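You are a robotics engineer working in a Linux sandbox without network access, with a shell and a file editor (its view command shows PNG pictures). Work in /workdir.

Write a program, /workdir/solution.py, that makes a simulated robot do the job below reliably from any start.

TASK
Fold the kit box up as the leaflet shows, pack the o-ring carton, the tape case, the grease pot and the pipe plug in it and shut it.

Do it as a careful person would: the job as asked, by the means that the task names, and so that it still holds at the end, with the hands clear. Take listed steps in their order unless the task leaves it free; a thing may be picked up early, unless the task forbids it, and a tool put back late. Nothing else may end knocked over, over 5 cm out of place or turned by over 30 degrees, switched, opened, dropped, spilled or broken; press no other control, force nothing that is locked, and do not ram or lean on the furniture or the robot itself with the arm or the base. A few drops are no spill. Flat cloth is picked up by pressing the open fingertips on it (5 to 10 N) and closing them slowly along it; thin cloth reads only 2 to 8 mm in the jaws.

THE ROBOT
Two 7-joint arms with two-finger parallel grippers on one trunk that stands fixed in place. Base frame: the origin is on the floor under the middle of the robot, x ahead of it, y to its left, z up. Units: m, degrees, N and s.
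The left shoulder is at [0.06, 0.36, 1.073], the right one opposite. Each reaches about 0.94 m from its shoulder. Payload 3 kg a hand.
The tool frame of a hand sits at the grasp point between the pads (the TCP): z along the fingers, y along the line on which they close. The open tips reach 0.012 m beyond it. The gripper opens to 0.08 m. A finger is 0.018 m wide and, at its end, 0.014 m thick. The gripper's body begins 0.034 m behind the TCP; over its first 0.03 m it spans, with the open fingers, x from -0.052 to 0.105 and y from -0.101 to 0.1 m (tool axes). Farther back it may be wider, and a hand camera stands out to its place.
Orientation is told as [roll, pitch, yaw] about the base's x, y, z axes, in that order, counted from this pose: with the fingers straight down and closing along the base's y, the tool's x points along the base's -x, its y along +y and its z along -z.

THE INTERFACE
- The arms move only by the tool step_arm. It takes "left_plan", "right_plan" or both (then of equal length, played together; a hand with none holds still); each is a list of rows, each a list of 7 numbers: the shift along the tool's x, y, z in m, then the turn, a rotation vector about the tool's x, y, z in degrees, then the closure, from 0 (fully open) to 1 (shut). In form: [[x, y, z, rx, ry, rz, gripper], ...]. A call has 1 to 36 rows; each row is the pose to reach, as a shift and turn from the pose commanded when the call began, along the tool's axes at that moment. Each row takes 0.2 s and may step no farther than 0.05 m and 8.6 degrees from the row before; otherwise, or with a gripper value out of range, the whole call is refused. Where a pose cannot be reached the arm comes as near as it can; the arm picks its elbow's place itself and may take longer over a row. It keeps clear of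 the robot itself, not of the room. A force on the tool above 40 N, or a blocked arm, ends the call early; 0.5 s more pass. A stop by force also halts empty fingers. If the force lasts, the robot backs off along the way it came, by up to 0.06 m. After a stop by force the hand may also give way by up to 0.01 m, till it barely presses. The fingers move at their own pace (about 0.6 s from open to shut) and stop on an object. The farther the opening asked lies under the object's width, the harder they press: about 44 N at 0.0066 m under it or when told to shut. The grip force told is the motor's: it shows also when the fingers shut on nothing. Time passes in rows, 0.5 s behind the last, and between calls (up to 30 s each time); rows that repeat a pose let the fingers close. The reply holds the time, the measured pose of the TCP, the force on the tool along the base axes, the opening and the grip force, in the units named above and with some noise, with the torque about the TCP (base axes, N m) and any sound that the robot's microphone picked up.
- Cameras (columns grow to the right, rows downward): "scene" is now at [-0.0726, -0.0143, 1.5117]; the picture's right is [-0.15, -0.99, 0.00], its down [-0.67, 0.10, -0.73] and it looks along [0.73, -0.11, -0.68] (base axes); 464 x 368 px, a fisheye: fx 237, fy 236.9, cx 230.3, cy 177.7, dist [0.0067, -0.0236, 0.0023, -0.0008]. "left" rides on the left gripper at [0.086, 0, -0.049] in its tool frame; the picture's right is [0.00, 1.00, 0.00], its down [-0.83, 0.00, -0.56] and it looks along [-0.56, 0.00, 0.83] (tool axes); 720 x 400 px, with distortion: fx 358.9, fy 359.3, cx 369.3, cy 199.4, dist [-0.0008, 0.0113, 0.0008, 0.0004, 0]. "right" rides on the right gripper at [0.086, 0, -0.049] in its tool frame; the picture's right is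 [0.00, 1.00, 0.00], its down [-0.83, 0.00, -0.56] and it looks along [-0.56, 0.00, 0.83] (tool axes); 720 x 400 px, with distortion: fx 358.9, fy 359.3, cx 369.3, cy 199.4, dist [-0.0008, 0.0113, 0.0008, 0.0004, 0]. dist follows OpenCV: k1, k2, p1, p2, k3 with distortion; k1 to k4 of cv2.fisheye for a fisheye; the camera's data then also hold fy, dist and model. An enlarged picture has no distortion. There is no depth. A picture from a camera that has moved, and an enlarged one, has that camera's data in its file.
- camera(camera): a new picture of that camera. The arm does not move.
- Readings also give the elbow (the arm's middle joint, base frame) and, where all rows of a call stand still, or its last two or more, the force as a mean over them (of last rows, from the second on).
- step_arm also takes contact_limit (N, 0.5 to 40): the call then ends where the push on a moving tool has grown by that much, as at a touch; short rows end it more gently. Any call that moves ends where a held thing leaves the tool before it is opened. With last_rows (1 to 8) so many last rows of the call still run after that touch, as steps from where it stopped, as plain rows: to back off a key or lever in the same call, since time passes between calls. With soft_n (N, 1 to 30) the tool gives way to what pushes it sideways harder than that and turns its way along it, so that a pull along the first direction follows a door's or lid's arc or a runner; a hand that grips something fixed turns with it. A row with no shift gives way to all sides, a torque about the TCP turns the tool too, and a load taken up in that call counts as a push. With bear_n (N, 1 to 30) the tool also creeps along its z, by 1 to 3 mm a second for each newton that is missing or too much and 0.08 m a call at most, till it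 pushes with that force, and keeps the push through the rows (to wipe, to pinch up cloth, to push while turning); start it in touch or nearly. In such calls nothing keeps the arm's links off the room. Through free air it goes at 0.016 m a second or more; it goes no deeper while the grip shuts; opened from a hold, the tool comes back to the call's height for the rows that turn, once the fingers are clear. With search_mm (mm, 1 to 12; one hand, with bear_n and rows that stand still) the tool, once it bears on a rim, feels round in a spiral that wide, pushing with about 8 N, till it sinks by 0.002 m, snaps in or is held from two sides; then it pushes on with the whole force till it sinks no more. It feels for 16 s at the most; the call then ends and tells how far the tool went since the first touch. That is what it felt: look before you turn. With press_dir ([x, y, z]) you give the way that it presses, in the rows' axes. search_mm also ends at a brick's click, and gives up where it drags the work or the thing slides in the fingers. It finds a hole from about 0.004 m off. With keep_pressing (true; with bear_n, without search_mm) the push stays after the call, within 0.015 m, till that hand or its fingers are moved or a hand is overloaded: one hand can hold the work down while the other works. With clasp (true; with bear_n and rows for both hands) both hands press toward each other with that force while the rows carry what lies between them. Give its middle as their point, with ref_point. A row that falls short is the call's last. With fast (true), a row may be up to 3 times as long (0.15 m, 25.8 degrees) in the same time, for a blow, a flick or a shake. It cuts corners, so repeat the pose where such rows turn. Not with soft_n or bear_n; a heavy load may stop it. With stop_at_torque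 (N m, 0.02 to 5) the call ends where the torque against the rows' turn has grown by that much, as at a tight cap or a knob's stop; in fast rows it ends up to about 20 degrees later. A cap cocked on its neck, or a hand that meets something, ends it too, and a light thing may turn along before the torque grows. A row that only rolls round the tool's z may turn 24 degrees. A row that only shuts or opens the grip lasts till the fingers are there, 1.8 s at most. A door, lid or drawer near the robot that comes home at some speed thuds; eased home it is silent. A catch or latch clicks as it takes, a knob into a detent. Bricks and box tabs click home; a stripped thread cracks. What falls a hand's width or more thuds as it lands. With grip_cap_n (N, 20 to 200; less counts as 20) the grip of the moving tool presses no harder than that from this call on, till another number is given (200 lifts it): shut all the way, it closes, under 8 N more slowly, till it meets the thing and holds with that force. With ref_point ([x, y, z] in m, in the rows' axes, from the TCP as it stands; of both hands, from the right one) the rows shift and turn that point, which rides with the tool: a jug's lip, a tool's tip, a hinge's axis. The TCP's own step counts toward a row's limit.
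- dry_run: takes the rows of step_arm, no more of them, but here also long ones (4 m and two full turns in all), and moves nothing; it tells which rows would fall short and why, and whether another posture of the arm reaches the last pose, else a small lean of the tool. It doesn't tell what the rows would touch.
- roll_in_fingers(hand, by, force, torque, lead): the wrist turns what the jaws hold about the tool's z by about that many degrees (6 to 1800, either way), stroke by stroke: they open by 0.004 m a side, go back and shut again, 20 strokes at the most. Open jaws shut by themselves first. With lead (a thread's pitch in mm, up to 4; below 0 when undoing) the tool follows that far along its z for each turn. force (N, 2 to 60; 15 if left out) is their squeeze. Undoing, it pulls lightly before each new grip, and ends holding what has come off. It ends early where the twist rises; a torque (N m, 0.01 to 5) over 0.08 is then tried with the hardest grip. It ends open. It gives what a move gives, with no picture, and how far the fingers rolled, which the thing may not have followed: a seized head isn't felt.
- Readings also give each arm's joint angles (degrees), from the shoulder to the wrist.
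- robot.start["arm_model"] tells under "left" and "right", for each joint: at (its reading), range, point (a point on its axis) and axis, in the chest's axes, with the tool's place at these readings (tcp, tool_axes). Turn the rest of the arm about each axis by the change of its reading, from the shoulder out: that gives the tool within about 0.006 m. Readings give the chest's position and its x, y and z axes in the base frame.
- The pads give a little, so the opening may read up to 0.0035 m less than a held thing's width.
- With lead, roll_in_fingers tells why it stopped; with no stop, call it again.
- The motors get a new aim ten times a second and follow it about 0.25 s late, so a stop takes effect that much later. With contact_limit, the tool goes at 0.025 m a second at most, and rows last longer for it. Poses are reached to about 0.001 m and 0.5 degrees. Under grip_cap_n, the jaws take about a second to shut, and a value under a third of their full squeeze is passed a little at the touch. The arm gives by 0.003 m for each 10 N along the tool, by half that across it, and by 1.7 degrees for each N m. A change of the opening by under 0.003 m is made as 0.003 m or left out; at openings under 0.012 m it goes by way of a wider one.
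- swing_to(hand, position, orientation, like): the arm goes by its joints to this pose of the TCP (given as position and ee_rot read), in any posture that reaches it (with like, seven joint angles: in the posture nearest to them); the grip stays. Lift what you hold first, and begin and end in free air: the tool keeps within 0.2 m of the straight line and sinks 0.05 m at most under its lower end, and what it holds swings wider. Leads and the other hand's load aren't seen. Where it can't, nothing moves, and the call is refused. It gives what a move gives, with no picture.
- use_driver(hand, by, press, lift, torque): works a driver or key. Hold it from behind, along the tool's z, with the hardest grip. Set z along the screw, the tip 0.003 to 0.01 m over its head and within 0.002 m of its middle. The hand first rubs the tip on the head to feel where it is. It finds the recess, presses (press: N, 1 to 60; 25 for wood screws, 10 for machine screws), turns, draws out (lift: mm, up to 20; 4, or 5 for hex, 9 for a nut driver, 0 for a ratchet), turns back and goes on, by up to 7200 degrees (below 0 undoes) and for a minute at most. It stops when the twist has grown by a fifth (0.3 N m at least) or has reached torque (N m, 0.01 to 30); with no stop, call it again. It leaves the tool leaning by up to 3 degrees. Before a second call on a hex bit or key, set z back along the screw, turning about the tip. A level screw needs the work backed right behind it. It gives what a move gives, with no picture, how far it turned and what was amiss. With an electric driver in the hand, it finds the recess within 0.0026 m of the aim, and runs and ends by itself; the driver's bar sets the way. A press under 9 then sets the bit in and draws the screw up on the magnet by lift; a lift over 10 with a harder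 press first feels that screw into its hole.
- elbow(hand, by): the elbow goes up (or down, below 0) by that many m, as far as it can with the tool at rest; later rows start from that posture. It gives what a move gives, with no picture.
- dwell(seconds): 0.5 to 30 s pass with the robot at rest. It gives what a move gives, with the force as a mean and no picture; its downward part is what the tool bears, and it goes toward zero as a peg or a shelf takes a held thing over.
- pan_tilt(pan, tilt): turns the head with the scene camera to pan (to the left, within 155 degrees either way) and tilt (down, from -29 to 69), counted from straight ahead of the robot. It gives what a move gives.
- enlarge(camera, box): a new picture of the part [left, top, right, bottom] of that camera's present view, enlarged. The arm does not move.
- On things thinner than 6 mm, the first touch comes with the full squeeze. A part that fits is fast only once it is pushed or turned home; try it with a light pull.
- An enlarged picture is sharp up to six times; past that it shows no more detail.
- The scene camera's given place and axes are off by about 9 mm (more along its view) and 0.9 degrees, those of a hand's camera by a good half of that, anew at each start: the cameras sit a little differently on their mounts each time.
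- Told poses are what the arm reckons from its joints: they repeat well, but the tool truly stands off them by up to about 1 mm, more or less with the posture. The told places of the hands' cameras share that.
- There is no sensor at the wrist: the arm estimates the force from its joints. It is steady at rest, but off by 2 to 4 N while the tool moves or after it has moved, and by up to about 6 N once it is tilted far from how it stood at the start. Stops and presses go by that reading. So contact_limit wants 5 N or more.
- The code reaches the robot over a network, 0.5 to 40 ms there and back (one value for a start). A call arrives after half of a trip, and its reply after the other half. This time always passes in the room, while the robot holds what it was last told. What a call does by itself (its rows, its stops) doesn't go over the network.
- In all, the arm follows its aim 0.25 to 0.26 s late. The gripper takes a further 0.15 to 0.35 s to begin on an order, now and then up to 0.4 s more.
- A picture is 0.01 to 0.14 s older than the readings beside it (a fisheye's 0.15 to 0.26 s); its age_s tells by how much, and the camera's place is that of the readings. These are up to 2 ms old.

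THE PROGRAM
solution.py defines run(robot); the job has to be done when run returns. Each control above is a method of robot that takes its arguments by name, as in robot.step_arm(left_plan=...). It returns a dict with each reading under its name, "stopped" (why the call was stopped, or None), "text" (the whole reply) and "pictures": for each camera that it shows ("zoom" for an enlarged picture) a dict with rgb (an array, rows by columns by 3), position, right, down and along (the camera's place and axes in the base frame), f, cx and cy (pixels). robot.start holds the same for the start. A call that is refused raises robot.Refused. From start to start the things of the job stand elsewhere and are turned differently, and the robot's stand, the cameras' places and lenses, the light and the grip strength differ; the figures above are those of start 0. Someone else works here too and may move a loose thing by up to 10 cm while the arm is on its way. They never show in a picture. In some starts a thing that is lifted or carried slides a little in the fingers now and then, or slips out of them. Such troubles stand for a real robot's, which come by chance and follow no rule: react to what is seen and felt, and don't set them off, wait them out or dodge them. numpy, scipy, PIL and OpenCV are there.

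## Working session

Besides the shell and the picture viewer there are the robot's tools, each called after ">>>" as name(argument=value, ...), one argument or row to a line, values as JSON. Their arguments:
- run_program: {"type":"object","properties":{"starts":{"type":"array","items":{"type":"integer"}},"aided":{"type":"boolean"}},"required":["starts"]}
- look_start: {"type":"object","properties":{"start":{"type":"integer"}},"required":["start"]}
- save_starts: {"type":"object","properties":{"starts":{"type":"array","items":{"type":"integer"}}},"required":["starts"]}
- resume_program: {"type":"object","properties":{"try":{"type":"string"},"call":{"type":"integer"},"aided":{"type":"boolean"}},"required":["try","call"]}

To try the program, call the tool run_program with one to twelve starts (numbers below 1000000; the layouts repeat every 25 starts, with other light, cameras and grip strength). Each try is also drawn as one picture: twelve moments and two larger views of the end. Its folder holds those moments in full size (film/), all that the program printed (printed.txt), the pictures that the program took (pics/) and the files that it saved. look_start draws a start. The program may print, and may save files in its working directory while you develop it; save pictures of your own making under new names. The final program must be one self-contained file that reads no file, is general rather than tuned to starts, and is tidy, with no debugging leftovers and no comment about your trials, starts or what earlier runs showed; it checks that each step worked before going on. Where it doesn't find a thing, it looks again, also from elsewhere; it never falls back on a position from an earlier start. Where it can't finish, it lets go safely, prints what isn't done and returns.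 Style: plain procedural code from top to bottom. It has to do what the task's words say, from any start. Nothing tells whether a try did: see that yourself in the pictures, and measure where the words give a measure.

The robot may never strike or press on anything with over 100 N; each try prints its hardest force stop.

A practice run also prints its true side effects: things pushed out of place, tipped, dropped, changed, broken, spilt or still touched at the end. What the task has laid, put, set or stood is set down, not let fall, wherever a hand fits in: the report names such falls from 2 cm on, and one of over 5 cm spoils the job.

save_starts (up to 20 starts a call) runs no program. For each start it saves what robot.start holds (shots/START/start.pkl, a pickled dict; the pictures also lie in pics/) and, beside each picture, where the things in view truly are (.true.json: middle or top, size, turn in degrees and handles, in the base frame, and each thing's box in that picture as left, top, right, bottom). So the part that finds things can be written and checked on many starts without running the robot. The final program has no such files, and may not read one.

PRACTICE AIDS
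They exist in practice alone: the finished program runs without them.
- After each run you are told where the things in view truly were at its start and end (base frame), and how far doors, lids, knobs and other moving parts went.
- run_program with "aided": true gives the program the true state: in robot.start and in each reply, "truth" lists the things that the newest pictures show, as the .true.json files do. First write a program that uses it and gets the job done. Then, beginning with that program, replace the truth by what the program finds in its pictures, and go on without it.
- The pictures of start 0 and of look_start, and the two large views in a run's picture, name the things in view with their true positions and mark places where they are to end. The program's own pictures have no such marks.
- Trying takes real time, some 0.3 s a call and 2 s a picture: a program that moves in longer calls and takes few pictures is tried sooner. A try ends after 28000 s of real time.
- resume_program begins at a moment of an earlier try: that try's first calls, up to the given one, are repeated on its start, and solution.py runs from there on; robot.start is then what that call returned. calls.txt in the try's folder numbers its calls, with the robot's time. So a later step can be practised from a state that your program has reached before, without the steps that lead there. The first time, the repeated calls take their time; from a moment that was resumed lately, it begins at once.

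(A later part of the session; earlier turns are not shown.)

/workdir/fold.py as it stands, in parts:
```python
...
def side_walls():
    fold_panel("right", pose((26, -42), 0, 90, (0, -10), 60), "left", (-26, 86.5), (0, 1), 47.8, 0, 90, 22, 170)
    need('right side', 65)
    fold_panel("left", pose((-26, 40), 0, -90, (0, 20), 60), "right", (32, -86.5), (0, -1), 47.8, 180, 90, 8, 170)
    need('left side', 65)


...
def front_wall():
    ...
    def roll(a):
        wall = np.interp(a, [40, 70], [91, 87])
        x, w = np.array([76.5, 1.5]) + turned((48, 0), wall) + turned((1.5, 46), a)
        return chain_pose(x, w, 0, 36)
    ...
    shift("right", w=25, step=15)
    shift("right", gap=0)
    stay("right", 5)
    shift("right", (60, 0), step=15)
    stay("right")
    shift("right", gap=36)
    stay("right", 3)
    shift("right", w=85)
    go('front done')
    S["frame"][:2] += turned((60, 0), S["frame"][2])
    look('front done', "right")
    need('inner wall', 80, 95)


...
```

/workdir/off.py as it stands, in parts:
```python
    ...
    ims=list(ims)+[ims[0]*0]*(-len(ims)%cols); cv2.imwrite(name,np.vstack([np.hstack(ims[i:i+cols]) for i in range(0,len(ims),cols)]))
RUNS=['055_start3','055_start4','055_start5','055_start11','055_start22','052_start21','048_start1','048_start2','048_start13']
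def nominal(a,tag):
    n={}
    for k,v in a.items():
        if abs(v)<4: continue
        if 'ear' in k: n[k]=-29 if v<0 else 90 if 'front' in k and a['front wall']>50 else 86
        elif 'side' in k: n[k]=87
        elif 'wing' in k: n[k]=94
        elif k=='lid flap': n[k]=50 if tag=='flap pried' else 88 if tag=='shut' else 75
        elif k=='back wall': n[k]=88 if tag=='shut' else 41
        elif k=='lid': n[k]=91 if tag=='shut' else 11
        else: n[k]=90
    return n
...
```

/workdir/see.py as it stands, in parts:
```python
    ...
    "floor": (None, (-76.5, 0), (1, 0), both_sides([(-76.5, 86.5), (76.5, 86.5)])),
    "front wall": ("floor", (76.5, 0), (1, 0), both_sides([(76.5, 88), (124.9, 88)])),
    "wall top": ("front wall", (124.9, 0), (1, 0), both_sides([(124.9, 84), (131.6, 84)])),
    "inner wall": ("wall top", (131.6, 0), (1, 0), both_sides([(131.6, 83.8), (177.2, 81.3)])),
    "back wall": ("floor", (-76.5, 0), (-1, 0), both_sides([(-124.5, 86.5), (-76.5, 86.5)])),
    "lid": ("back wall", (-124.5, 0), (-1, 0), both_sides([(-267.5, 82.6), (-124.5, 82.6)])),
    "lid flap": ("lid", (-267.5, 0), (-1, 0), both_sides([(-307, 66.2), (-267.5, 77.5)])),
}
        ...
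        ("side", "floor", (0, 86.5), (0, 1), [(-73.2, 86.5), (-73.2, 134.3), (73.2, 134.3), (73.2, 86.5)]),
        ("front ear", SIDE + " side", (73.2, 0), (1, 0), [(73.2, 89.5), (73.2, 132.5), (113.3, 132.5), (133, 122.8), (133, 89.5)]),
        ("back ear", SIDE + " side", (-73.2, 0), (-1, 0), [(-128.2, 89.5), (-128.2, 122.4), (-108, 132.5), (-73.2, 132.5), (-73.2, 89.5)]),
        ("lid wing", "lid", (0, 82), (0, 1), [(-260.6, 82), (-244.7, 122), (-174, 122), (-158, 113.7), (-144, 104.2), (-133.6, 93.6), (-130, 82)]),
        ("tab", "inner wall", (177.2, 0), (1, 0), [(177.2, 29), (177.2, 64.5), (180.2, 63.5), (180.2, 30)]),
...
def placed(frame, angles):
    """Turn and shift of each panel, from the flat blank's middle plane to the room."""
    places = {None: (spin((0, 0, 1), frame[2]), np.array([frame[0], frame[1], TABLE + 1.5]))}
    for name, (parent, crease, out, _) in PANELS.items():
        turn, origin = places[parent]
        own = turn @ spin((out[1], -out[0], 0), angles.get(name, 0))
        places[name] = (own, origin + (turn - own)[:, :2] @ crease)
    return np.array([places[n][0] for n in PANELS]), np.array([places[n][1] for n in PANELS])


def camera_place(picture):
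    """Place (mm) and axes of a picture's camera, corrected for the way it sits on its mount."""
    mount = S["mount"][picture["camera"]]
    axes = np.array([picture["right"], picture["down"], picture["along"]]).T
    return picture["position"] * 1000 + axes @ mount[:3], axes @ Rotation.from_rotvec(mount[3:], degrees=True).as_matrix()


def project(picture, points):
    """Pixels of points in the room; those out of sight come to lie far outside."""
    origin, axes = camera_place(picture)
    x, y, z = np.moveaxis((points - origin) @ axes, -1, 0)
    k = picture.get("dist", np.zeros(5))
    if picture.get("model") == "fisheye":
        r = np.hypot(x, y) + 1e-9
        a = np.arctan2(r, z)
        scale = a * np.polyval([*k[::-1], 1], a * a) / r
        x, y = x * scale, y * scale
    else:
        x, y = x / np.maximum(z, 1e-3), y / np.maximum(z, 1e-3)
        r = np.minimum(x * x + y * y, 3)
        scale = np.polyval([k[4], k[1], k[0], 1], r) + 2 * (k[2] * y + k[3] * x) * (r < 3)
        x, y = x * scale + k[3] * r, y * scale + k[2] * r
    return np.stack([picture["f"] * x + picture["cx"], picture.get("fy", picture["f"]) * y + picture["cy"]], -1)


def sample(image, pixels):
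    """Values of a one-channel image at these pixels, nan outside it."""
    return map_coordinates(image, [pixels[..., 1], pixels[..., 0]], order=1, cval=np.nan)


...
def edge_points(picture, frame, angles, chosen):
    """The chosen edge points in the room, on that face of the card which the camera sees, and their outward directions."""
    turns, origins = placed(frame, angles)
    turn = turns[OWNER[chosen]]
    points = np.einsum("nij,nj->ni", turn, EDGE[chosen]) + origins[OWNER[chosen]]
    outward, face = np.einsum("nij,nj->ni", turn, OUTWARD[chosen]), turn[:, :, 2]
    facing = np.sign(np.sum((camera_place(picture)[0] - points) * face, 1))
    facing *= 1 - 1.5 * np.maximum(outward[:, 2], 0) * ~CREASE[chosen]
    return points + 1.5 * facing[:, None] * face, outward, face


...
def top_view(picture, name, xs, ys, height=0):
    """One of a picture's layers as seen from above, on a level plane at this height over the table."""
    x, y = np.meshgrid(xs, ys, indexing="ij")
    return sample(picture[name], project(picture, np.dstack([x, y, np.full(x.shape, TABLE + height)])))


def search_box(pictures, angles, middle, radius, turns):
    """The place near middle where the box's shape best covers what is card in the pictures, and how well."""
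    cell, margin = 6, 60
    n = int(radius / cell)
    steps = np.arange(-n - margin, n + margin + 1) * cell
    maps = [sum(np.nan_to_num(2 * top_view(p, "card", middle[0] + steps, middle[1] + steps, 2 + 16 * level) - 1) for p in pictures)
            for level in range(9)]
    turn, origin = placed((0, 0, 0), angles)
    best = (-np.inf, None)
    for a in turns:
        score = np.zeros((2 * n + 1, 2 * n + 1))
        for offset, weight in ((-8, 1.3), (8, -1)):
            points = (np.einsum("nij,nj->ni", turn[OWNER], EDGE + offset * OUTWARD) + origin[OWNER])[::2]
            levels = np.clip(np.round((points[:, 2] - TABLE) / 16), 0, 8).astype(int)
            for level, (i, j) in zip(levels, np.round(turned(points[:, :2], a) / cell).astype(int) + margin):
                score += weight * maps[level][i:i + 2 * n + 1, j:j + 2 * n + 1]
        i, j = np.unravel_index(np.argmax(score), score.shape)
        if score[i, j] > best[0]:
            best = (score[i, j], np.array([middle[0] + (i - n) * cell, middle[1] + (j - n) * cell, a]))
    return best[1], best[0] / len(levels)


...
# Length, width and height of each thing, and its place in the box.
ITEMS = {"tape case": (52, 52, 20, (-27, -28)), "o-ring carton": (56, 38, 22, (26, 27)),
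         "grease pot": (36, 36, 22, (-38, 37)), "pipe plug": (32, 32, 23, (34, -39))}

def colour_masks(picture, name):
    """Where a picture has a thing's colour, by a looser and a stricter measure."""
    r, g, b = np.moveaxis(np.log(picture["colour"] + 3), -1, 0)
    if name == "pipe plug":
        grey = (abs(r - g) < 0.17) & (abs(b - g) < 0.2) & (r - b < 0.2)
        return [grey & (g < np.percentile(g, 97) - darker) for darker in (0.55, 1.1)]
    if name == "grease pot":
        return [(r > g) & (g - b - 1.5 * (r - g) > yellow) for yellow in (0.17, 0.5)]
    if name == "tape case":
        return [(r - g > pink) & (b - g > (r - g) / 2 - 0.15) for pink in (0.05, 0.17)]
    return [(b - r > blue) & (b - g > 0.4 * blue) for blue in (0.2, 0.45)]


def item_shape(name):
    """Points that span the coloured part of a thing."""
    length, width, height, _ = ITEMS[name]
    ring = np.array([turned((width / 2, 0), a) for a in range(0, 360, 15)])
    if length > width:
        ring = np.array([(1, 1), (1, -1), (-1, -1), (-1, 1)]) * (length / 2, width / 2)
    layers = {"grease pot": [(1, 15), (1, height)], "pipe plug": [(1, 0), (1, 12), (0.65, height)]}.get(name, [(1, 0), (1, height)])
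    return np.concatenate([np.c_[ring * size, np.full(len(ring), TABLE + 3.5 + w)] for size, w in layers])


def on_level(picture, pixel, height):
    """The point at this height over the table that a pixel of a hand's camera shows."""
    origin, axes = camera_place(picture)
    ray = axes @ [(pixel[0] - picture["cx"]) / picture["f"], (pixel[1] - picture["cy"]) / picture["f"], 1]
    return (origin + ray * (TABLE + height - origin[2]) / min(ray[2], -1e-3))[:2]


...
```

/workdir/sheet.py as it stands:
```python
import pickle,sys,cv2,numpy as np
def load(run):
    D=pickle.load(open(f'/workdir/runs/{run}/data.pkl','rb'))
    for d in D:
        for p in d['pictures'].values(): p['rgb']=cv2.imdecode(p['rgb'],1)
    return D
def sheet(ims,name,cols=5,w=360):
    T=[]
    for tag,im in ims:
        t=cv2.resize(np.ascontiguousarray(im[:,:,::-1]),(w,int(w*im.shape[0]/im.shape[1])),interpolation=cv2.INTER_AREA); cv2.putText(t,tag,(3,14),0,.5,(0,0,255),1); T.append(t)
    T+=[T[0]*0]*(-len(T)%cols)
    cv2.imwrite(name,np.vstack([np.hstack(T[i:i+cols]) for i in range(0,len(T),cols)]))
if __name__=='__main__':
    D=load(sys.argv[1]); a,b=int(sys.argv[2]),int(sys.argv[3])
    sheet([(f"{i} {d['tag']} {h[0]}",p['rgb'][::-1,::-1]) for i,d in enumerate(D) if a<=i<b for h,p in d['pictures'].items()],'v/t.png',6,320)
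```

View /workdir/v/t.png

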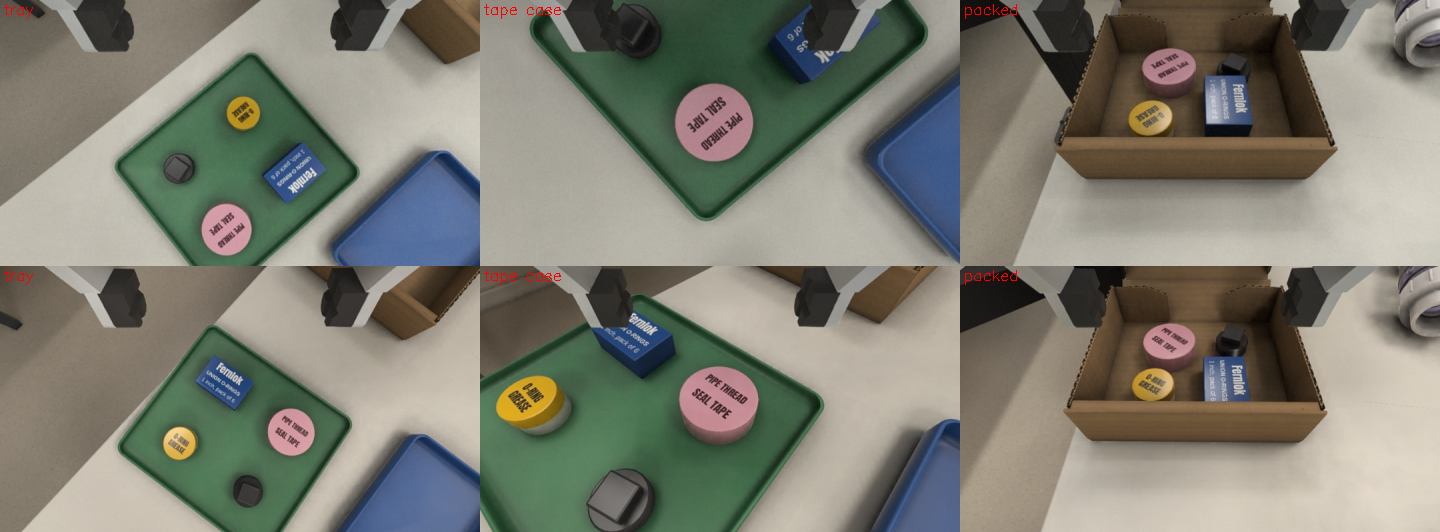

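```bash
cd /workdir && mkdir -p src && cat > src/a_move.py <<'E'
"""Fold the kit box, pack the four things in it and shut it.

Lengths are in mm and angles in degrees. Moves are planned in the box's frame: the origin lies on the table under
the middle of its floor, u points to the front wall, v to the left of that and w up. The panels on the side of
positive v are called right. A pose of a hand is [u, v, w, yaw, lean along u, lean along v, opening].
"""
import cv2
import numpy as np
from scipy.ndimage import map_coordinates
from scipy.spatial.transform import Rotation

TABLE = 760.0
HANDS = ("left", "right")
RIGHT_SHOULDER = np.array([60.0, -360.0])
DOWN = np.diag([-1.0, 1.0, -1.0])
S = {}


class Trouble(Exception):
    """A step did not work."""


def need(condition, complaint):
    if not condition:
        raise Trouble(complaint)


# ---------------------------------------------------------------- moving the hands

def sin(a):
    return np.sin(np.radians(a))


def cos(a):
    return np.cos(np.radians(a))


def turned(xy, a):
    return np.asarray(xy, float) @ np.array([[cos(a), sin(a)], [-sin(a), cos(a)]])


def call(name, **arguments):
    try:
        reply = getattr(S["robot"], name)(**arguments)
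    except S["robot"].Refused as refusal:
        raise Trouble(f"{name} was refused: {refusal}")
    if "t" in reply:
        S["reply"] = reply
    return reply


def pose(uv, w, yaw, lean=(0, 0), gap=80):
    """Place of the fingertips, turn about the upright, lean of the hand's body and opening."""
    return np.array([uv[0], uv[1], w, yaw, lean[0], lean[1], gap], float)


def to_base(p):
    x, y, a = S["frame"]
    return pose(turned(p[:2], a) + (x, y), p[2], p[3] + a, turned(p[4:6], a), p[6])


def to_frame(p):
    x, y, a = S["frame"]
    return pose(turned(p[:2] - (x, y), -a), p[2], p[3] - a, turned(p[4:6], -a), p[6])


def tool(p):
    """TCP (m) and tool axes of a pose in the base frame."""
    lean = Rotation.from_rotvec([-p[5], p[4], 0], degrees=True)
    axes = (lean * Rotation.from_euler("z", p[3], degrees=True)).as_matrix() @ DOWN
    return (p[:3] + (0, 0, TABLE) - 12 * axes[:, 2]) / 1000, axes


def measured(hand, near_yaw=0):
    """A hand's pose in the base frame, by the last readings."""
    reply = S["reply"]
    turn = Rotation.from_euler("xyz", reply[hand + "_ee_rot"], degrees=True)
    up = turn.apply([0, 0, 1])
    lean = up[:2] * np.degrees(np.arccos(min(up[2], 1))) / max(np.hypot(*up[:2]), 1e-9)
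    flat = Rotation.from_rotvec([lean[1], -lean[0], 0], degrees=True) * turn
    yaw = near_yaw + (flat.as_euler("zyx", degrees=True)[0] - near_yaw + 180) % 360 - 180
    tip = np.array(reply[hand + "_position"]) * 1000 - 12 * up
    return pose(tip, tip[2] - TABLE, yaw, lean, opening(hand))


def opening(hand):
    return S["reply"][hand + "_grip_width"] * 1000


def at(hand):
    """The last pose planned for a hand."""
    return to_frame((S["queue"][hand] or [S["aim"][hand]])[-1])


def to(hand, goal, step=40, turn=8.3):
    """Plan a straight move in rows of at most step mm and turn degrees."""
    start = at(hand)
    way = goal - start
    rows = int(np.ceil(max(np.linalg.norm(way[:3]) / step, np.linalg.norm(way[3:6]) / turn, 1) - 1e-6))
    for k in range(1, rows + 1):
        S["queue"][hand].append(to_base(np.append((start + way * k / rows)[:6], goal[6])))


def shift(hand, uv=(0, 0), w=None, gap=None, step=40):
    p = at(hand)
    p[:2] += uv
    p[2] = p[2] if w is None else w
    p[6] = p[6] if gap is None else gap
    to(hand, p, step)


def stay(hand, rows=1):
    S["queue"][hand] += [to_base(at(hand))] * rows


def sync():
    """Let the hand with fewer planned rows wait for the other."""
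    rows = max(len(q) for q in S["queue"].values())
    for hand in HANDS:
        stay(hand, rows - len(S["queue"][hand]))


def over(hand, goal, height=85):
    """Plan to go up and across to a place above the goal."""
    if at(hand)[2] < height - 1:
        shift(hand, w=height, step=35)
    above = goal.copy()
    above[2] = max(height, goal[2])
    to(hand, above, 45)


def press(hand, goal, newton):
    """Plan to come down on flat card and bear on it."""
    touch = 3 + 9 * sin(np.hypot(*goal[4:6]))
    for w, step in ((touch + 12, 35), (touch + 4, 8), (touch - newton / 2.6, 2.6)):
        to(hand, pose(goal, w, goal[3], goal[4:6], goal[6]), step)


def plan_rows(hand, poses):
    origin, axes = tool(S["aim"][hand])
    rows = []
    for p in poses:
        tcp, goal = tool(p)
        turn = Rotation.from_matrix(axes.T @ goal).as_rotvec(degrees=True)
        rows.append([float(x) for x in (*axes.T @ (tcp - origin), *turn, np.clip(1 - p[6] / 80, 0, 1))])
    return rows


def play(**options):
    """Run the planned rows; tells whether they all ran."""
    hands = [hand for hand in HANDS if S["queue"][hand]]
    sync()
    queue, S["queue"] = S["queue"], {hand: [] for hand in HANDS}
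    while queue["left"]:
        n = min(36, len(queue["left"]))
        while max(abs(p[3] - S["aim"][hand][3]) for hand in hands for p in queue[hand][:n]) > 160:
            n -= 1
        reply = call("step_arm", **{hand + "_plan": plan_rows(hand, queue[hand][:n]) for hand in hands}, **options)
        for hand in hands:
            S["aim"][hand] = queue[hand][n - 1]
        if reply["stopped"] or "out of reach" in reply["text"]:
            for hand in HANDS:
                S["aim"][hand] = np.append(measured(hand, S["aim"][hand][3])[:6], S["aim"][hand][6])
            return False
        queue = {hand: rows[n:] for hand, rows in queue.items()}
    return True


def go(**options):
    need(play(**options), "a move ended early")


E
cat > src/b_see.py <<'E'
# ---------------------------------------------------------------- the shape of the box

def both_sides(half):
    return half + [(u, -v) for u, v in half[::-1]]


def blank():
    """The flat blank: each panel's parent, a point of its crease, the way away from the crease, and its outline."""
    panels = {
        "floor": (None, (-76.5, 0), (1, 0), both_sides([(-76.5, 86.5), (76.5, 86.5)])),
        "front wall": ("floor", (76.5, 0), (1, 0), both_sides([(76.5, 88), (124.9, 88)])),
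        "wall top": ("front wall", (124.9, 0), (1, 0), both_sides([(124.9, 84), (131.6, 84)])),
        "inner wall": ("wall top", (131.6, 0), (1, 0), both_sides([(131.6, 83.8), (177.2, 81.3)])),
        "back wall": ("floor", (-76.5, 0), (-1, 0), both_sides([(-124.5, 86.5), (-76.5, 86.5)])),
        "lid": ("back wall", (-124.5, 0), (-1, 0), both_sides([(-267.5, 82.6), (-124.5, 82.6)])),
        "flap": ("lid", (-267.5, 0), (-1, 0), both_sides([(-307, 66.2), (-267.5, 77.5)])),
    }
    for side, sign in (("right", 1), ("left", -1)):
        for name, parent, crease, out, outline in (
            ("side", "floor", (0, 86.5), (0, 1), [(-73.2, 86.5), (-73.2, 134.3), (73.2, 134.3), (73.2, 86.5)]),
            ("front ear", side + " side", (73.2, 0), (1, 0),
             [(73.2, 89.5), (73.2, 132.5), (113.3, 132.5), (133, 122.8), (133, 89.5)]),
            ("back ear", side + " side", (-73.2, 0), (-1, 0),
             [(-128.2, 89.5), (-128.2, 122.4), (-108, 132.5), (-73.2, 132.5), (-73.2, 89.5)]),
            ("wing", "lid", (0, 82), (0, 1),
             [(-260.6, 82), (-244.7, 122), (-174, 122), (-158, 113.7), (-144, 104.2), (-133.6, 93.6), (-130, 82)]),
            ("tab", "inner wall", (177.2, 0), (1, 0), [(177.2, 29), (177.2, 64.5), (180.2, 63.5), (180.2, 30)]),
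        ):
            mirror = np.array([1, sign])
            panels[f"{side} {name}"] = (parent, mirror * crease, mirror * out, (mirror * outline)[::sign])
    return panels


def within(outline, points):
    corners = np.array(outline, float)
    along = np.roll(corners, -1, 0) - corners
    off = points[:, None, :2] - corners
    return (along[:, 0] * off[..., 1] - along[:, 1] * off[..., 0] <= 0).all(1)


def rim_points():
    """Points along the rims of all panels and of the floor's slots: their panel's number, place and outward
    direction, and for those on a crease the number of the panel that turns about it (else -1)."""
    outlines = [panel[3] for panel in PANELS.values()]
    slots = [[(68, v), (72.3, v), (72.3, v + 37), (68, v + 37)] for v in (29, -66)]
    rows = []
    for k, outline in [*enumerate(outlines), *[(0, slot) for slot in slots]]:
        corners = np.array(outline, float)
        for a, b in zip(corners, np.roll(corners, -1, 0)):
            length = np.linalg.norm(b - a)
            count = int(length / 4) if length > 8 else 0
            rows += [[k, *a + (b - a) * (i + 0.5) / count, 0, *turned((b - a) / length, 90), 0] for i in range(count)]
    rows = np.array(rows)
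    owner, place, outward = rows[:, 0].astype(int), rows[:, 1:4], rows[:, 4:]
    joints = [np.where(within(outline, place + 0.2 * outward) & (owner != k), np.maximum(owner, k), -1)
              for k, outline in enumerate(outlines)]
    return owner, place, outward, np.max(joints, 0)


PANELS = blank()
OWNER, EDGE, OUTWARD, JOINT = rim_points()


def spin(axis, a):
    x, y, z = axis
    cross = np.array([[0, -z, y], [z, 0, -x], [-y, x, 0]])
    return np.eye(3) + sin(a) * cross + (1 - cos(a)) * cross @ cross


def placed(frame, angles):
    """Turn and shift of each panel, from the flat blank's middle plane to the room."""
    places = {None: (spin((0, 0, 1), frame[2]), np.array([frame[0], frame[1], TABLE + 1.5]))}
    for name, (parent, crease, out, _) in PANELS.items():
        turn, origin = places[parent]
        own = turn @ spin((out[1], -out[0], 0), angles.get(name, 0))
        places[name] = (own, origin + (turn - own)[:, :2] @ crease)
    return np.array([places[n][0] for n in PANELS]), np.array([places[n][1] for n in PANELS])


def apart(frame, other):
    """How far the blank's ends move between two of its places."""
    return max(np.linalg.norm(frame[:2] + turned((u, 0), frame[2]) - other[:2] - turned((u, 0), other[2]))
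               for u in (-267, 130))


# ---------------------------------------------------------------- pictures

def camera_place(picture):
    """Place and axes of a picture's camera, corrected for the way it sits on its mount."""
    mount = S["mount"][picture["camera"]]
    axes = np.array([picture["right"], picture["down"], picture["along"]]).T
    skew = Rotation.from_rotvec(mount[3:], degrees=True).as_matrix()
    return picture["position"] * 1000 + axes @ mount[:3], axes @ skew


def project(picture, points):
    """Pixels of points in the room; those out of sight come to lie far outside."""
    origin, axes = camera_place(picture)
    x, y, z = np.moveaxis((points - origin) @ axes, -1, 0)
    k = picture.get("dist", np.zeros(5))
    if picture.get("model") == "fisheye":
        r = np.hypot(x, y) + 1e-9
        a = np.arctan2(r, z)
        scale = a * np.polyval([*k[::-1], 1], a * a) / r
        x, y = x * scale, y * scale
    else:
        x, y = x / np.maximum(z, 1e-3), y / np.maximum(z, 1e-3)
        r = np.minimum(x * x + y * y, 3)
        scale = np.polyval([k[4], k[1], k[0], 1], r) + 2 * (k[2] * y + k[3] * x) * (r < 3)
        x, y = x * scale + k[3] * r, y * scale + k[2] * r
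    return np.stack([picture["f"] * x + picture["cx"], picture.get("fy", picture["f"]) * y + picture["cy"]], -1)


def on_level(picture, pixel, height):
    """The point at this height over the table that a pixel of a hand's camera shows."""
    origin, axes = camera_place(picture)
    ray = axes @ [(pixel[0] - picture["cx"]) / picture["f"], (pixel[1] - picture["cy"]) / picture["f"], 1]
    return (origin + ray * (TABLE + height - origin[2]) / min(ray[2], -1e-3))[:2]


def sample(image, pixels):
    """Values of a one-channel image at these pixels, nan outside it."""
    return map_coordinates(image, [pixels[..., 1], pixels[..., 0]], order=1, cval=np.nan)


def top_view(picture, layer, xs, ys, height):
    """One of a picture's layers as seen from above, on a level plane at this height over the table."""
    x, y = np.meshgrid(xs, ys, indexing="ij")
    return sample(picture[layer], project(picture, np.dstack([x, y, np.full(x.shape, TABLE + height)])))


def develop(picture):
    """Add layers to a picture: its true colours, their brightness and brownness, and where they are the card's."""
    rgb = cv2.GaussianBlur(picture["rgb"].astype(np.float32), (0, 0), 0.8) / S["white"][picture["camera"]]
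    r, g, b = np.moveaxis(rgb, -1, 0)
    tint = np.log((r + 2) / (b + 2))
    hue_fits = (tint < 0.85) & (abs(np.log((r + 2) / (g + 2)) - 0.4 * tint) < 0.1)
    picture.update(colour=rgb, light=np.log(g + 10), brown=r - b, card=np.clip((tint - 0.17) / 0.15, 0, 1) * hue_fits)
    return picture


def balance(pictures):
    """Take each camera's colour cast from the palest things that it shows in these pictures."""
    for camera in {p["camera"] for p in pictures}:
        pixels = np.concatenate([p["rgb"][::4, ::4].reshape(-1, 3) for p in pictures if p["camera"] == camera])
        pixels = pixels[pixels.max(1) < 250].astype(float)
        white = np.median(pixels[pixels.min(1) >= np.percentile(pixels.min(1), 90)], 0)
        S["white"][camera] = white / white[1]
    return [develop(p) for p in pictures]


def photo(camera):
    return develop(dict(call("camera", camera=camera)["pictures"][camera], camera=camera))


# ---------------------------------------------------------------- finding the box

def edge_points(picture, frame, angles, chosen):
    """The chosen rim points in the room, on the face that the camera sees, their outward and their face's directions."""
    turns, origins = placed(frame, angles)
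    turn = turns[OWNER[chosen]]
    points = np.einsum("nij,nj->ni", turn, EDGE[chosen]) + origins[OWNER[chosen]]
    outward, face = np.einsum("nij,nj->ni", turn, OUTWARD[chosen]), turn[:, :, 2]
    facing = np.sign(np.sum((camera_place(picture)[0] - points) * face, 1))
    facing *= 1 - 1.5 * np.maximum(outward[:, 2], 0) * (JOINT[chosen] < 0)
    return points + 1.5 * facing[:, None] * face, outward, face


def edges_in_view(picture, frame, angles, chosen, outline):
    """Those of the chosen rim points that no panel hides (with outline: and that have no card behind them),
    with their pixels, their normals in the picture and the pixels to a mm."""
    points, outward, face = edge_points(picture, frame, angles, chosen)
    eye = camera_place(picture)[0]
    pixels = project(picture, points)
    along = project(picture, points + np.cross(face, outward)) - pixels
    normals = turned(along, 90) / np.maximum(np.linalg.norm(along, axis=1, keepdims=True), 1e-9)
    across = np.sum((project(picture, points + outward) - pixels) * normals, 1)
    scale = picture["f"] / np.linalg.norm(points - eye, axis=1)
    size = np.array(picture["rgb"].shape[1::-1])
    seen = (abs(across) > 0.15 * scale) & (pixels > 3).all(1) & (pixels < size - 4).all(1)
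    beyond = points + outward * (2 * scale / np.maximum(abs(across), 0.15 * scale))[:, None]
    for k, (turn, origin, panel) in enumerate(zip(*placed(frame, angles), PANELS.values())):
        start = (eye - origin) @ turn
        for ends, anywhere in ((points - outward, False), (beyond, True))[:1 + outline]:
            ends = (ends - origin) @ turn
            through = start + (ends - start) * (start[2] / (start[2] - ends[:, 2:] + 1e-9))
            seen &= ~((anywhere | (start[2] * ends[:, 2] < 0)) & (OWNER[chosen] != k) & within(panel[3], through))
    return chosen[seen], pixels[seen], (normals * np.sign(across)[:, None])[seen], scale[seen]


def edge_drop(picture, pixels, normals, offsets):
    """How fully (0 to 1) and how steeply the card's colour ends at these offsets (px) from edge points."""
    places = pixels[:, None] + offsets[..., None] * normals[:, None]
    deep, inner, near, outer = (sample(picture["brown"], places + step * normals[:, None]) for step in (-4.5, -3, -1.2, 1.2))
    on_card = sample(picture["card"], places - 3 * normals[:, None]) > 0.5
    return np.nan_to_num((near - outer) / (np.fmax.reduce([deep, inner, near]) + 3) * on_card), np.nan_to_num(near - outer)


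def match_edges(picture, frame, angles, reach):
    """The rim points that the picture shows within reach (mm) of where they should be: their numbers, pixels,
    normals and scales, and how many were looked for."""
    chosen, pixels, normals, scale = edges_in_view(picture, frame, angles, np.arange(len(EDGE)), True)
    offsets = np.linspace(-1, 1, 41) * (reach * scale[:, None] + 1)
    drop, slope = edge_drop(picture, pixels, normals, offsets)
    peak = (drop[:, 1:-1] > 0.25) & (slope[:, 1:-1] >= slope[:, :-2]) & (slope[:, 1:-1] >= slope[:, 2:])
    best = np.argmax(peak * drop[:, 1:-1] * (1 - 0.5 * abs(np.linspace(-1, 1, 39))), 1) + 1
    rows = np.arange(len(chosen))
    a, b, c = (slope[rows, best + i] for i in (-1, 0, 1))
    offset = offsets[rows, best] + (offsets[:, 1] - offsets[:, 0]) * (a - c) / np.minimum(2 * (a - 2 * b + c), -1e-6)
    found = peak.any(1)
    return chosen[found], (pixels + offset[:, None] * normals)[found], normals[found], scale[found], len(chosen)


def misfit(pictures, matches, frame, angles):
    """How far (mm) the matched edges lie from the model's."""
    return np.concatenate([
        np.sum((project(p, edge_points(p, frame, angles, chosen)[0]) - pixels) * normals, 1) / scale
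        for p, (chosen, pixels, normals, scale, _) in zip(pictures, matches)])


def support(pictures, frame, angles):
    """The share of the box's outline that the pictures show where it should be."""
    matches = [match_edges(p, frame, angles, 2) for p in pictures]
    return np.sum(abs(misfit(pictures, matches, frame, angles)) < 1.2) / (sum(m[4] for m in matches) + 10)


def unpack(x, angles, loose, mounts):
    """Split the numbers of a fit into the box's place, its angles and the cameras' mounts."""
    S["mount"].update(zip(mounts, x[3 + len(loose):].reshape(-1, 6)))
    return x[:3], {**angles, **dict(zip(loose, x[3:]))}


def fit_box(pictures, frame, angles, mounts=(), reaches=(8, 5, 3, 2, 2)):
    """Fit the box's place, with some play in its folds, and the named cameras' mounts to the edges in the pictures.
    Gives the place and its support."""
    loose = [name for name in angles if abs(angles[name]) > 4]
    model = (angles, loose, mounts)
    prior = np.r_[frame, [angles[name] for name in loose], np.zeros(6 * len(mounts))]
    doubt = np.r_[10, 10, 4, [2 if name in ("front wall", "wall top", "inner wall") else 6 for name in loose],
                  [3, 3, 6, 0.4, 0.4, 0.4] * len(mounts)]
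    x = prior
    for reach in reaches:
        matches = [match_edges(p, *unpack(x, *model), reach) for p in pictures]
        error = misfit(pictures, matches, *unpack(x, *model))
        slopes = np.array([misfit(pictures, matches, *unpack(x + 0.01 * axis, *model)) - error
                           for axis in np.eye(len(x))]).T / 0.01
        step = np.zeros(len(x))
        for _ in range(6):
            weight = 0.3 / (1 + ((error + slopes @ step) / (reach / 4)) ** 2)
            normal = slopes.T @ (weight[:, None] * slopes) + np.diag(doubt ** -2.0)
            step = -np.linalg.solve(normal, slopes.T @ (weight * error) + (x - prior) / doubt ** 2)
        x = x + step
    return x[:3], support(pictures, *unpack(x, *model))


def edge_contrast(picture, pixels, normals):
    """How clearly (0 to 1) the picture shows an edge with card inside it at these points."""
    steps = []
    for way in (normals, turned(normals, 90)):
        values = sample(picture["light"], pixels[:, None] + np.arange(-3, 3.1)[:, None] * way[:, None])
        steps.append(np.nan_to_num(abs(values[:, 2:] - values[:, :-2]).max(1)))
    shade = np.clip((steps[0] - steps[1] / 2) / 0.15, 0, 1) * (sample(picture["card"], pixels - 4 * normals) > 0.5)
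    drop = np.clip(edge_drop(picture, pixels, normals, np.array([[-1.5, 0, 1.5]]))[0].max(1) / 0.4, 0, 1)
    return np.maximum(shade, drop)


def scan_angle(pictures, frame, angles, name, low, high):
    """The angle at which a panel's edges, with those of the panels beyond it, show best, and how well."""
    names, moving = list(PANELS), [name]
    for other in names:
        if PANELS[other][0] in moving and "ear" not in other:
            moving.append(other)
    folded = [k for k, other in enumerate(names) if other != name and angles.get(other, 0) > 45]
    chosen = np.flatnonzero(np.isin(OWNER, [names.index(n) for n in moving]) & np.isin(JOINT, [-1] + folded))
    tried, scores = np.arange(low, high + 1, 2), []
    for a in tried:
        views = [edges_in_view(p, frame, {**angles, name: a}, chosen, False) for p in pictures]
        scores.append(sum(np.sum(edge_contrast(p, *view[1:3]) - 0.3) for p, view in zip(pictures, views)))
    return tried[np.argmax(scores)], max(scores) / len(chosen)


def search_box(pictures, angles, middle, radius, turns):
    """The place near middle where the box's shape best covers what is card in the pictures, and how well."""
    cell, margin = 6, 60
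    n = int(radius / cell)
    steps = np.arange(-n - margin, n + margin + 1) * cell
    maps = [sum(np.nan_to_num(2 * top_view(p, "card", middle[0] + steps, middle[1] + steps, 2 + 16 * level) - 1)
                for p in pictures) for level in range(9)]
    turn, origin = placed((0, 0, 0), angles)
    best = (None, -np.inf)
    for a in turns:
        score = np.zeros((2 * n + 1, 2 * n + 1))
        for offset, weight in ((-8, 1.3), (8, -1)):
            points = (np.einsum("nij,nj->ni", turn[OWNER], EDGE + offset * OUTWARD) + origin[OWNER])[::2]
            levels = np.clip(np.round((points[:, 2] - TABLE) / 16), 0, 8).astype(int)
            for level, (i, j) in zip(levels, np.round(turned(points[:, :2], a) / cell).astype(int) + margin):
                score += weight * maps[level][i:i + 2 * n + 1, j:j + 2 * n + 1] / len(points)
        i, j = np.unravel_index(np.argmax(score), score.shape)
        if score[i, j] > best[1]:
            best = (np.array([middle[0] + (i - n) * cell, middle[1] + (j - n) * cell, a]), score[i, j])
    return best


def search_nearby(pictures, angles):
    return search_box(pictures, angles, S["frame"][:2], 132, S["frame"][2] + np.arange(-32, 33, 4))[0]


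def judge(pictures, guess):
    """From a guess of the box's place: its place, the support of that, and its angles with the watched ones measured."""
    angles = dict(S["angles"])
    frame, share = fit_box(pictures, guess, angles)
    for name, low, high in S["watched"]:
        angle, score = scan_angle(pictures, frame, angles, name, low, high)
        if score > 0.2:
            angles[name] = angle
    if S["watched"]:
        frame, share = fit_box(pictures, frame, angles)
    return frame, share, angles


def look(hands=HANDS):
    """Find the box anew with the hands' cameras and measure the watched folds; tells how far it has moved."""
    pictures = [photo(hand) for hand in hands]
    frame, share, angles = judge(pictures, S["frame"])
    guess = search_nearby(pictures, angles)
    if apart(guess, frame) > 12:
        other = judge(pictures, guess)
        if other[1] > share + 0.15:
            frame, share, angles = other
    need(share > 0.35, "the box is not seen where it was")
    moved = apart(frame, S["frame"])
    S["frame"], S["angles"] = frame, angles
    return moved


def corner_at(pictures, middle, a):
    """For a table that is turned by a: how clearly a corner shows behind middle and to its right, and where."""
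    along, across = np.arange(-560, 500, 3.0), np.arange(-330, 330, 3.0)
    flat = turned(np.stack(np.meshgrid(along, across, indexing="ij"), -1), a) + middle
    steps = np.zeros((2, len(along), len(across)))
    for p in pictures:
        pixels = project(p, np.dstack([flat, np.full(flat.shape[:2], TABLE)]))
        pale, card = sample(p["pale"], pixels), sample(p["card"], pixels)
        for axis in (0, 1):
            inner, outer = np.roll(pale, -1, axis), np.roll(pale, 1, axis)
            edge = np.clip((inner - outer - 0.05) / 0.25, 0, 1) * (inner > -0.4) * (np.roll(card, 2, axis) < 0.8)
            steps[axis] += np.nan_to_num(edge)
    near = np.cumsum(steps[0, :, ::-1], 1)[:, ::-1]
    side = np.cumsum(steps[1, ::-1], 0)[::-1]
    score = cv2.GaussianBlur(np.sqrt(near * side) + (near + side) / 4, (3, 3), 0)
    score = score[2:np.searchsorted(along, -200), 2:np.searchsorted(across, -50)]
    i, j = np.unravel_index(np.argmax(score), score.shape)
    return score[i, j], *middle + turned((along[i + 2], across[j + 2]), a), a


def find_corner(pictures, frame):
    """The table's corner behind the blank, with the direction of the edge that runs along it, and how clear it is."""
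    for p in pictures:
        r, g, b = np.moveaxis(p["colour"] + 5, -1, 0)
        p["pale"] = np.log(g / np.percentile(np.min(p["colour"], -1), 97)) - 2 * abs(np.log(r / b))
    rough = max(corner_at(pictures, frame[:2], a) for a in frame[2] + np.arange(-42, 43, 2))
    score, *corner = max(corner_at(pictures, frame[:2], a) for a in rough[3] + np.arange(-1.5, 1.6, 0.5))
    return np.array(corner), score


# ---------------------------------------------------------------- finding the things

# Length, width and height of each thing, and its place in the box.
THINGS = {"o-ring carton": (56, 38, 22, (26, 27)), "tape case": (52, 52, 20, (-27, -28)),
          "grease pot": (36, 36, 22, (-38, 37)), "pipe plug": (32, 32, 23, (34, -39))}


def find_tray(picture):
    """The middle of the greenest patch of the table within the arms' reach."""
    r, g, b = np.moveaxis(np.log(picture["colour"] + 3), -1, 0)
    picture["green"] = 1.0 * ((g - r > 0.25) & (g - b > 0.1))
    xs, ys = np.arange(300, 1100, 5.0), np.arange(-800, 400, 5.0)
    green = cv2.blur(np.nan_to_num(top_view(picture, "green", xs, ys, 5)), (31, 31))
    i, j = np.unravel_index(np.argmax(green), green.shape)
    return np.array([xs[i], ys[j]]) if green[i, j] > 0.1 else None


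def colour_masks(picture, name):
    """Where a picture has a thing's colour, by a looser and a stricter measure."""
    r, g, b = np.moveaxis(np.log(picture["colour"] + 3), -1, 0)
    if name == "pipe plug":
        grey = (abs(r - g) < 0.17) & (abs(b - g) < 0.2) & (r - b < 0.2)
        return [grey & (g < np.percentile(g, 97) - darker) for darker in (0.55, 1.1)]
    if name == "grease pot":
        return [(r > g) & (g - b - 1.5 * (r - g) > yellow) for yellow in (0.17, 0.5)]
    if name == "tape case":
        return [(r - g > pink) & (b - g > (r - g) / 2 - 0.15) for pink in (0.05, 0.17)]
    return [(b - r > blue) & (b - g > 0.4 * blue) for blue in (0.2, 0.45)]


def blobs(picture, name):
    """Convex outlines of the patches of a thing's colour that lie wholly in the picture."""
    rows, columns = picture["rgb"].shape[:2]
    found = []
    for mask in colour_masks(picture, name):
        mask = cv2.morphologyEx(mask.astype(np.uint8), cv2.MORPH_OPEN, np.ones((3, 3)))
        mask = cv2.morphologyEx(mask, cv2.MORPH_CLOSE, np.ones((5, 5)))
        for contour in cv2.findContours(mask, cv2.RETR_LIST, cv2.CHAIN_APPROX_SIMPLE)[0]:
            left, top, across, down = cv2.boundingRect(contour)
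            blob = cv2.convexHull(contour).astype(np.float32)
            area = cv2.contourArea(blob)
            filled = -cv2.contourArea(contour, True) > 0.5 * area
            if area > 200 and filled and min(left, top, columns - left - across, rows - top - down) >= 2:
                found.append(blob)
    return found


def thing_shape(name):
    """Points that span the coloured part of a thing."""
    length, width, height, _ = THINGS[name]
    ring = np.array([turned((width / 2, 0), a) for a in range(0, 360, 15)])
    if length > width:
        ring = np.array([(1, 1), (1, -1), (-1, -1), (-1, 1)]) * (length / 2, width / 2)
    layers = {"grease pot": [(1, 15), (1, height)], "pipe plug": [(1, 0), (1, 12), (0.65, height)]}
    return np.concatenate([np.c_[ring * size, np.full(len(ring), TABLE + 3.5 + w)]
                           for size, w in layers.get(name, [(1, 0), (1, height)])])


def middle_of(contour):
    moments = cv2.moments(contour)
    return np.array([moments["m10"], moments["m01"]]) / max(moments["m00"], 1e-9)


def find_thing(picture, name, near, radius):
    """The best match for a thing within radius of near: how well its outline fits (0 to 1), its place and its turn."""
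    shape, best = thing_shape(name), (0, None, 0)
    for blob in blobs(picture, name):
        seen = on_level(picture, middle_of(blob), 16)
        if np.linalg.norm(seen - near) > radius:
            continue
        for turn in range(0, 180 if name == "o-ring carton" else 1, 2):
            place = seen.copy()
            for _ in range(3):
                points = np.c_[turned(shape[:, :2], turn) + place, shape[:, 2]]
                outline = cv2.convexHull(project(picture, points).astype(np.float32))
                place += seen - on_level(picture, middle_of(outline), 16)
            shared = cv2.intersectConvexConvex(blob, outline)[0]
            fit = shared / (cv2.contourArea(blob) + cv2.contourArea(outline) - shared)
            if fit > best[0]:
                best = (fit, place, turn)
    return best


E
cat > off2.py <<'E'
# offline harness for src/
import numpy as np,cv2,pickle,sys,time,glob
from sheet import load as load0, sheet
for f in sorted(glob.glob('/workdir/src/*.py')): exec(compile(open(f).read(),f,'exec'))
np.set_printoptions(precision=1,suppress=True,linewidth=220)
def fresh(): S.update(mount={h:np.zeros(6) for h in ('left','right','scene')},white={h:np.ones(3) for h in ('left','right','scene')},watched=[],angles={},queue={h:[] for h in HANDS})
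def load(run):
    D=load0(run); fresh()
    for d in D:
        for h,p in d['pictures'].items(): p.setdefault('camera',h)
    return D
def pics(*ds): return [develop(p) for d in ds for p in d['pictures'].values()]
def err(f,t): return np.r_[turned(f[:2]-t[:2],-t[2]),f[2]-t[2]]
def sh(n): return ''.join(w[0] for w in n.split()) if ' ' in n else n
def ren(a): return {k.replace('lid wing','wing').replace('lid flap','flap'):v for k,v in a.items()}
def overlay(P,frame,angles,z=1):
    out=[]
    for p in P:
        im=cv2.resize(np.clip(p['rgb']*(200/np.percentile(p['rgb'],95)),0,255).astype(np.uint8),None,fx=z,fy=z,interpolation=cv2.INTER_CUBIC)
        for q in edges_in_view(p,frame,angles,np.arange(len(EDGE)),False)[1]: cv2.circle(im,tuple(np.int32(((q+.5)*z-.5)*16)),20,(255,0,0),-1,16,4)
        out.append(im[::-1,::-1,::-1])
    return out
def grid(ims,name,cols=2):
    ims=list(ims)+[ims[0]*0]*(-len(ims)%cols); cv2.imwrite(name,np.vstack([np.hstack(ims[i:i+cols]) for i in range(0,len(ims),cols)]))
RUNS=['055_start3','055_start4','055_start5','055_start11','055_start22','052_start21','048_start1','048_start2','048_start13']
def nominal(a,tag):
    n={}
    for k,v in ren(a).items():
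        if abs(v)<4: continue
        if 'ear' in k: n[k]=-29 if v<0 else 90 if 'front' in k and a['front wall']>50 else 86
        elif 'side' in k: n[k]=87
        elif 'wing' in k: n[k]=94
        elif k=='flap': n[k]=50 if tag=='flap pried' else 88 if tag=='shut' else 75
        elif k=='back wall': n[k]=88 if tag=='shut' else 41
        elif k=='lid': n[k]=91 if tag=='shut' else 11
        else: n[k]=90
    return n
E
cat > t.py <<'E'
from off2 import *
import __main__, off2
W={'above':None}
for r in RUNS[:int(sys.argv[1])]:
    D=load(r); P=balance(pics(*D[:2])); t=D[1]['frame']; S['frame']=t+(15,-15,3)
    g=search_nearby(P[2:],{}); f,q=fit_box(P,g,{},HANDS,(14,10,6,4,3,2,2))
    c,sc=find_corner(P,f)
    print(r,err(f,t),round(q,2),[round(support([p],f,{}),2) for p in P],'corner',c[:2]+turned((330,100),c[2]),c[2],round(sc))
    nd=0
    for d in D[2:]:
        tag=d['tag']
        if 'held' in tag or tag in('tray','pitched') or tag.replace('carry ','') in THINGS: continue
        a=ren(d['ang']); S['angles']=nominal(d['ang'],tag); S['frame']=d['before']; w=[]
        if tag in('above','done'):
            n=['right side','left side','right wing','left wing'][nd//2]; nd+=1; w=[(n,0,120)]
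            if 'side' in n: w+=[(n.replace('side',e),-44,10) for e in('front ear','back ear')]
        if tag.startswith('ears'): w=[(s+' side',60,100) for s in('left','right')]+[(f'{s} {e} ear',-44,130) for s in('left','right') for e in('front','back')]
        if tag in('front','upright','front done'): w=[('front wall',0,100)]
        if tag=='upright': S['angles'].update({'wall top':0,'inner wall':0,'front wall':85})
        if tag.startswith('flap'): w=[('flap',0,120)]
        if tag in('back','open','shut'): w=[('back wall',0,100),('lid',0,100)]
        S['watched']=w
        off2.photo=lambda h:develop(d['pictures'][h])
        log=[]; j0=off2.judge
        def j(*x): o=j0(*x); log.append(round(o[1],2)); return o
        off2.judge=j; t0=time.time()
        try: m=look(list(d['pictures']))
        except Trouble as e: m=-1
        off2.judge=j0
        print('  ',tag,err(S['frame'],d['frame']),round(m),log,' '.join(f"{sh(n)}={S['angles'].get(n)}/{a.get(n,0):.0f}" for n,_,_ in w),round(time.time()-t0,1))
E
python3 t.py 2
```

```text
055_start3 [ 0.2 -0.4 -0.1] 0.85 [np.float64(0.89), np.float64(0.88), np.float64(0.7), np.float64(0.83)] corner [ 503.  -165.6] -44.96714271434914 112
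   dragged [ 0.1 -0.2 -0. ] 73 [np.float64(0.07), np.float64(0.77)]  0.4
   dragged [-0.  -0.3 -0. ] 18 [np.float64(0.78)]  0.3
   dragged [-0.1 -0.  -0. ] 8 [np.float64(0.79)]  0.3
   above [0.6 0.3 0.1] 1 [np.float64(0.71)] rs=0/0 rfe=0/0 rbe=0/0 0.8
   done [ 0.3  0.8 -0.1] 1 [np.float64(0.78)] rs=84/86 rfe=-32/-31 rbe=-28/-28 0.8
   above [ 0.2  0.2 -0. ] 0 [np.float64(0.79)] ls=0/0 lfe=0/0 lbe=0/0 0.8
   done [-0.   0.1  0.1] 4 [np.float64(0.8)] ls=86/86 lfe=-26/-26 lbe=-30/-29 0.8
   ears [-0.2 -0.4 -0. ] 0 [np.float64(0.74)] ls=87/86 rs=87/86 lfe=-28/-26 lbe=-29/-29 rfe=-29/-31 rbe=-29/-28 1.6
   ears done [-0.3 -0.3 -0.1] 1 [np.float64(0.81)] ls=88/86 rs=78/77 lfe=86/85 lbe=86/85 rfe=88/86 rbe=86/85 1.7
   front [ 0.3  0.6 -0.2] 1 [np.float64(0.74)] fw=0/0 0.6
   upright [ 0.5  0.1 -0.4] 2 [np.float64(0.43), np.float64(0.32)] fw=85/83 1.0
   front done [0.8 0.3 0.4] 2 [np.float64(0.71)] fw=90/89 0.4
   above [-0.3  0.   0.1] 1 [np.float64(0.83), np.float64(0.83)] rw=0/0 1.1
   done [-0.5 -0.6 -0.1] 3 [np.float64(0.72)] rw=96/93 0.7
   above [-0.5  0.5  0.2] 1 [np.float64(0.82)] lw=2/0 0.7
   done [-0.3  0.6  0.2] 4 [np.float64(0.79)] lw=98/96 0.7
   flap [-0.3  0.2  0.1] 0 [np.float64(0.75)] flap=0/0 0.7
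   flap pried [-0.4 -0.6 -0.1] 6 [np.float64(0.54)] flap=48/50 0.4
   flap done [-0.3  0.7  0.2] 2 [np.float64(0.72)] flap=78/78 0.7
   back [-0.9 -0.5  0.2] 1 [np.float64(0.66)] bw=0/-0 lid=0/0 1.0
   open [-0.6 -0.3 -0.2] 1 [np.float64(0.65), np.float64(0.65)] bw=41/91 lid=11/10 1.7
   packed [-0.5 -0.4 -0.1] 1 [np.float64(0.89)]  0.3
   shut [ 0.1 -0.5  0.1] 5 [np.float64(0.67)] bw=88/87 lid=92/92 1.0
055_start4 [-0.3 -0.7 -0.2] 0.86 [np.float64(0.9), np.float64(0.88), np.float64(0.71), np.float64(0.85)] corner [572.6 -19.4] -44.09800374581445 75
   dragged [-0.1 -0.5 -0.2] 77 [np.float64(0.02), np.float64(0.77)]  0.4
   above [-0.9  0.4 -0.3] 1 [np.float64(0.65)] rs=0/0 rfe=-2/0 rbe=-2/0 0.8
   done [-1.1  0.4 -0. ] 1 [np.float64(0.8)] rs=84/86 rfe=-38/-30 rbe=-28/-28 0.8
   above [ 0.3 -0.9 -0. ] 1 [np.float64(0.8)] ls=0/0 lfe=0/0 lbe=0/0 0.8
   done [-0.5 -1.1 -0.1] 3 [np.float64(0.8)] ls=86/85 lfe=-26/-26 lbe=-28/-29 0.8
   ears [-0.4 -0.7 -0.2] 1 [np.float64(0.75)] ls=87/85 rs=87/86 lfe=-28/-26 lbe=-29/-29 rfe=-29/-30 rbe=-29/-28 1.6
   ears done [-0.7 -0.1 -0.1] 1 [np.float64(0.86)] ls=86/86 rs=76/76 lfe=86/86 lbe=86/85 rfe=86/86 rbe=86/85 1.7
   front [-0.1  0.3 -0. ] 1 [np.float64(0.76), np.float64(0.76)] fw=0/0 1.1
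   upright [ 0.2  0.2 -0.2] 1 [np.float64(0.52), np.float64(0.31)] fw=85/83 1.0
   front done [0.2 0.3 0.2] 4 [np.float64(0.71)] fw=90/89 0.4
   above [-1.6  0.1  0. ] 2 [np.float64(0.81)] rw=0/0 0.7
   done [-0.9 -0.6 -0. ] 2 [np.float64(0.72)] rw=98/93 0.7
   above [-0.4 -1.5 -0.1] 2 [np.float64(0.82)] lw=0/0 0.7
   done [-0.8 -0.5  0. ] 6 [np.float64(0.86)] lw=94/94 0.7
   flap [-0.5 -1.1 -0.1] 2 [np.float64(0.66)] flap=0/0 0.7
   flap pried [-0.6 -2.7 -0.2] 7 [np.float64(0.53)] flap=52/53 0.4
   flap done [-0.9 -0.4  0.2] 4 [np.float64(0.61)] flap=80/79 0.7
   back [-0.1 -0.8  0.2] 2 [np.float64(0.61)] bw=0/-0 lid=0/-0 0.9
   open [-1.   0.  -0.2] 1 [np.float64(0.73), np.float64(0.73)] bw=41/41 lid=11/11 1.6
   packed [-0.8 -0.8 -0. ] 2 [np.float64(0.87)]  0.2
   shut [-0.3 -0.1 -0.5] 4 [np.float64(0.77), np.float64(0.77)] bw=88/87 lid=92/91 1.6
```

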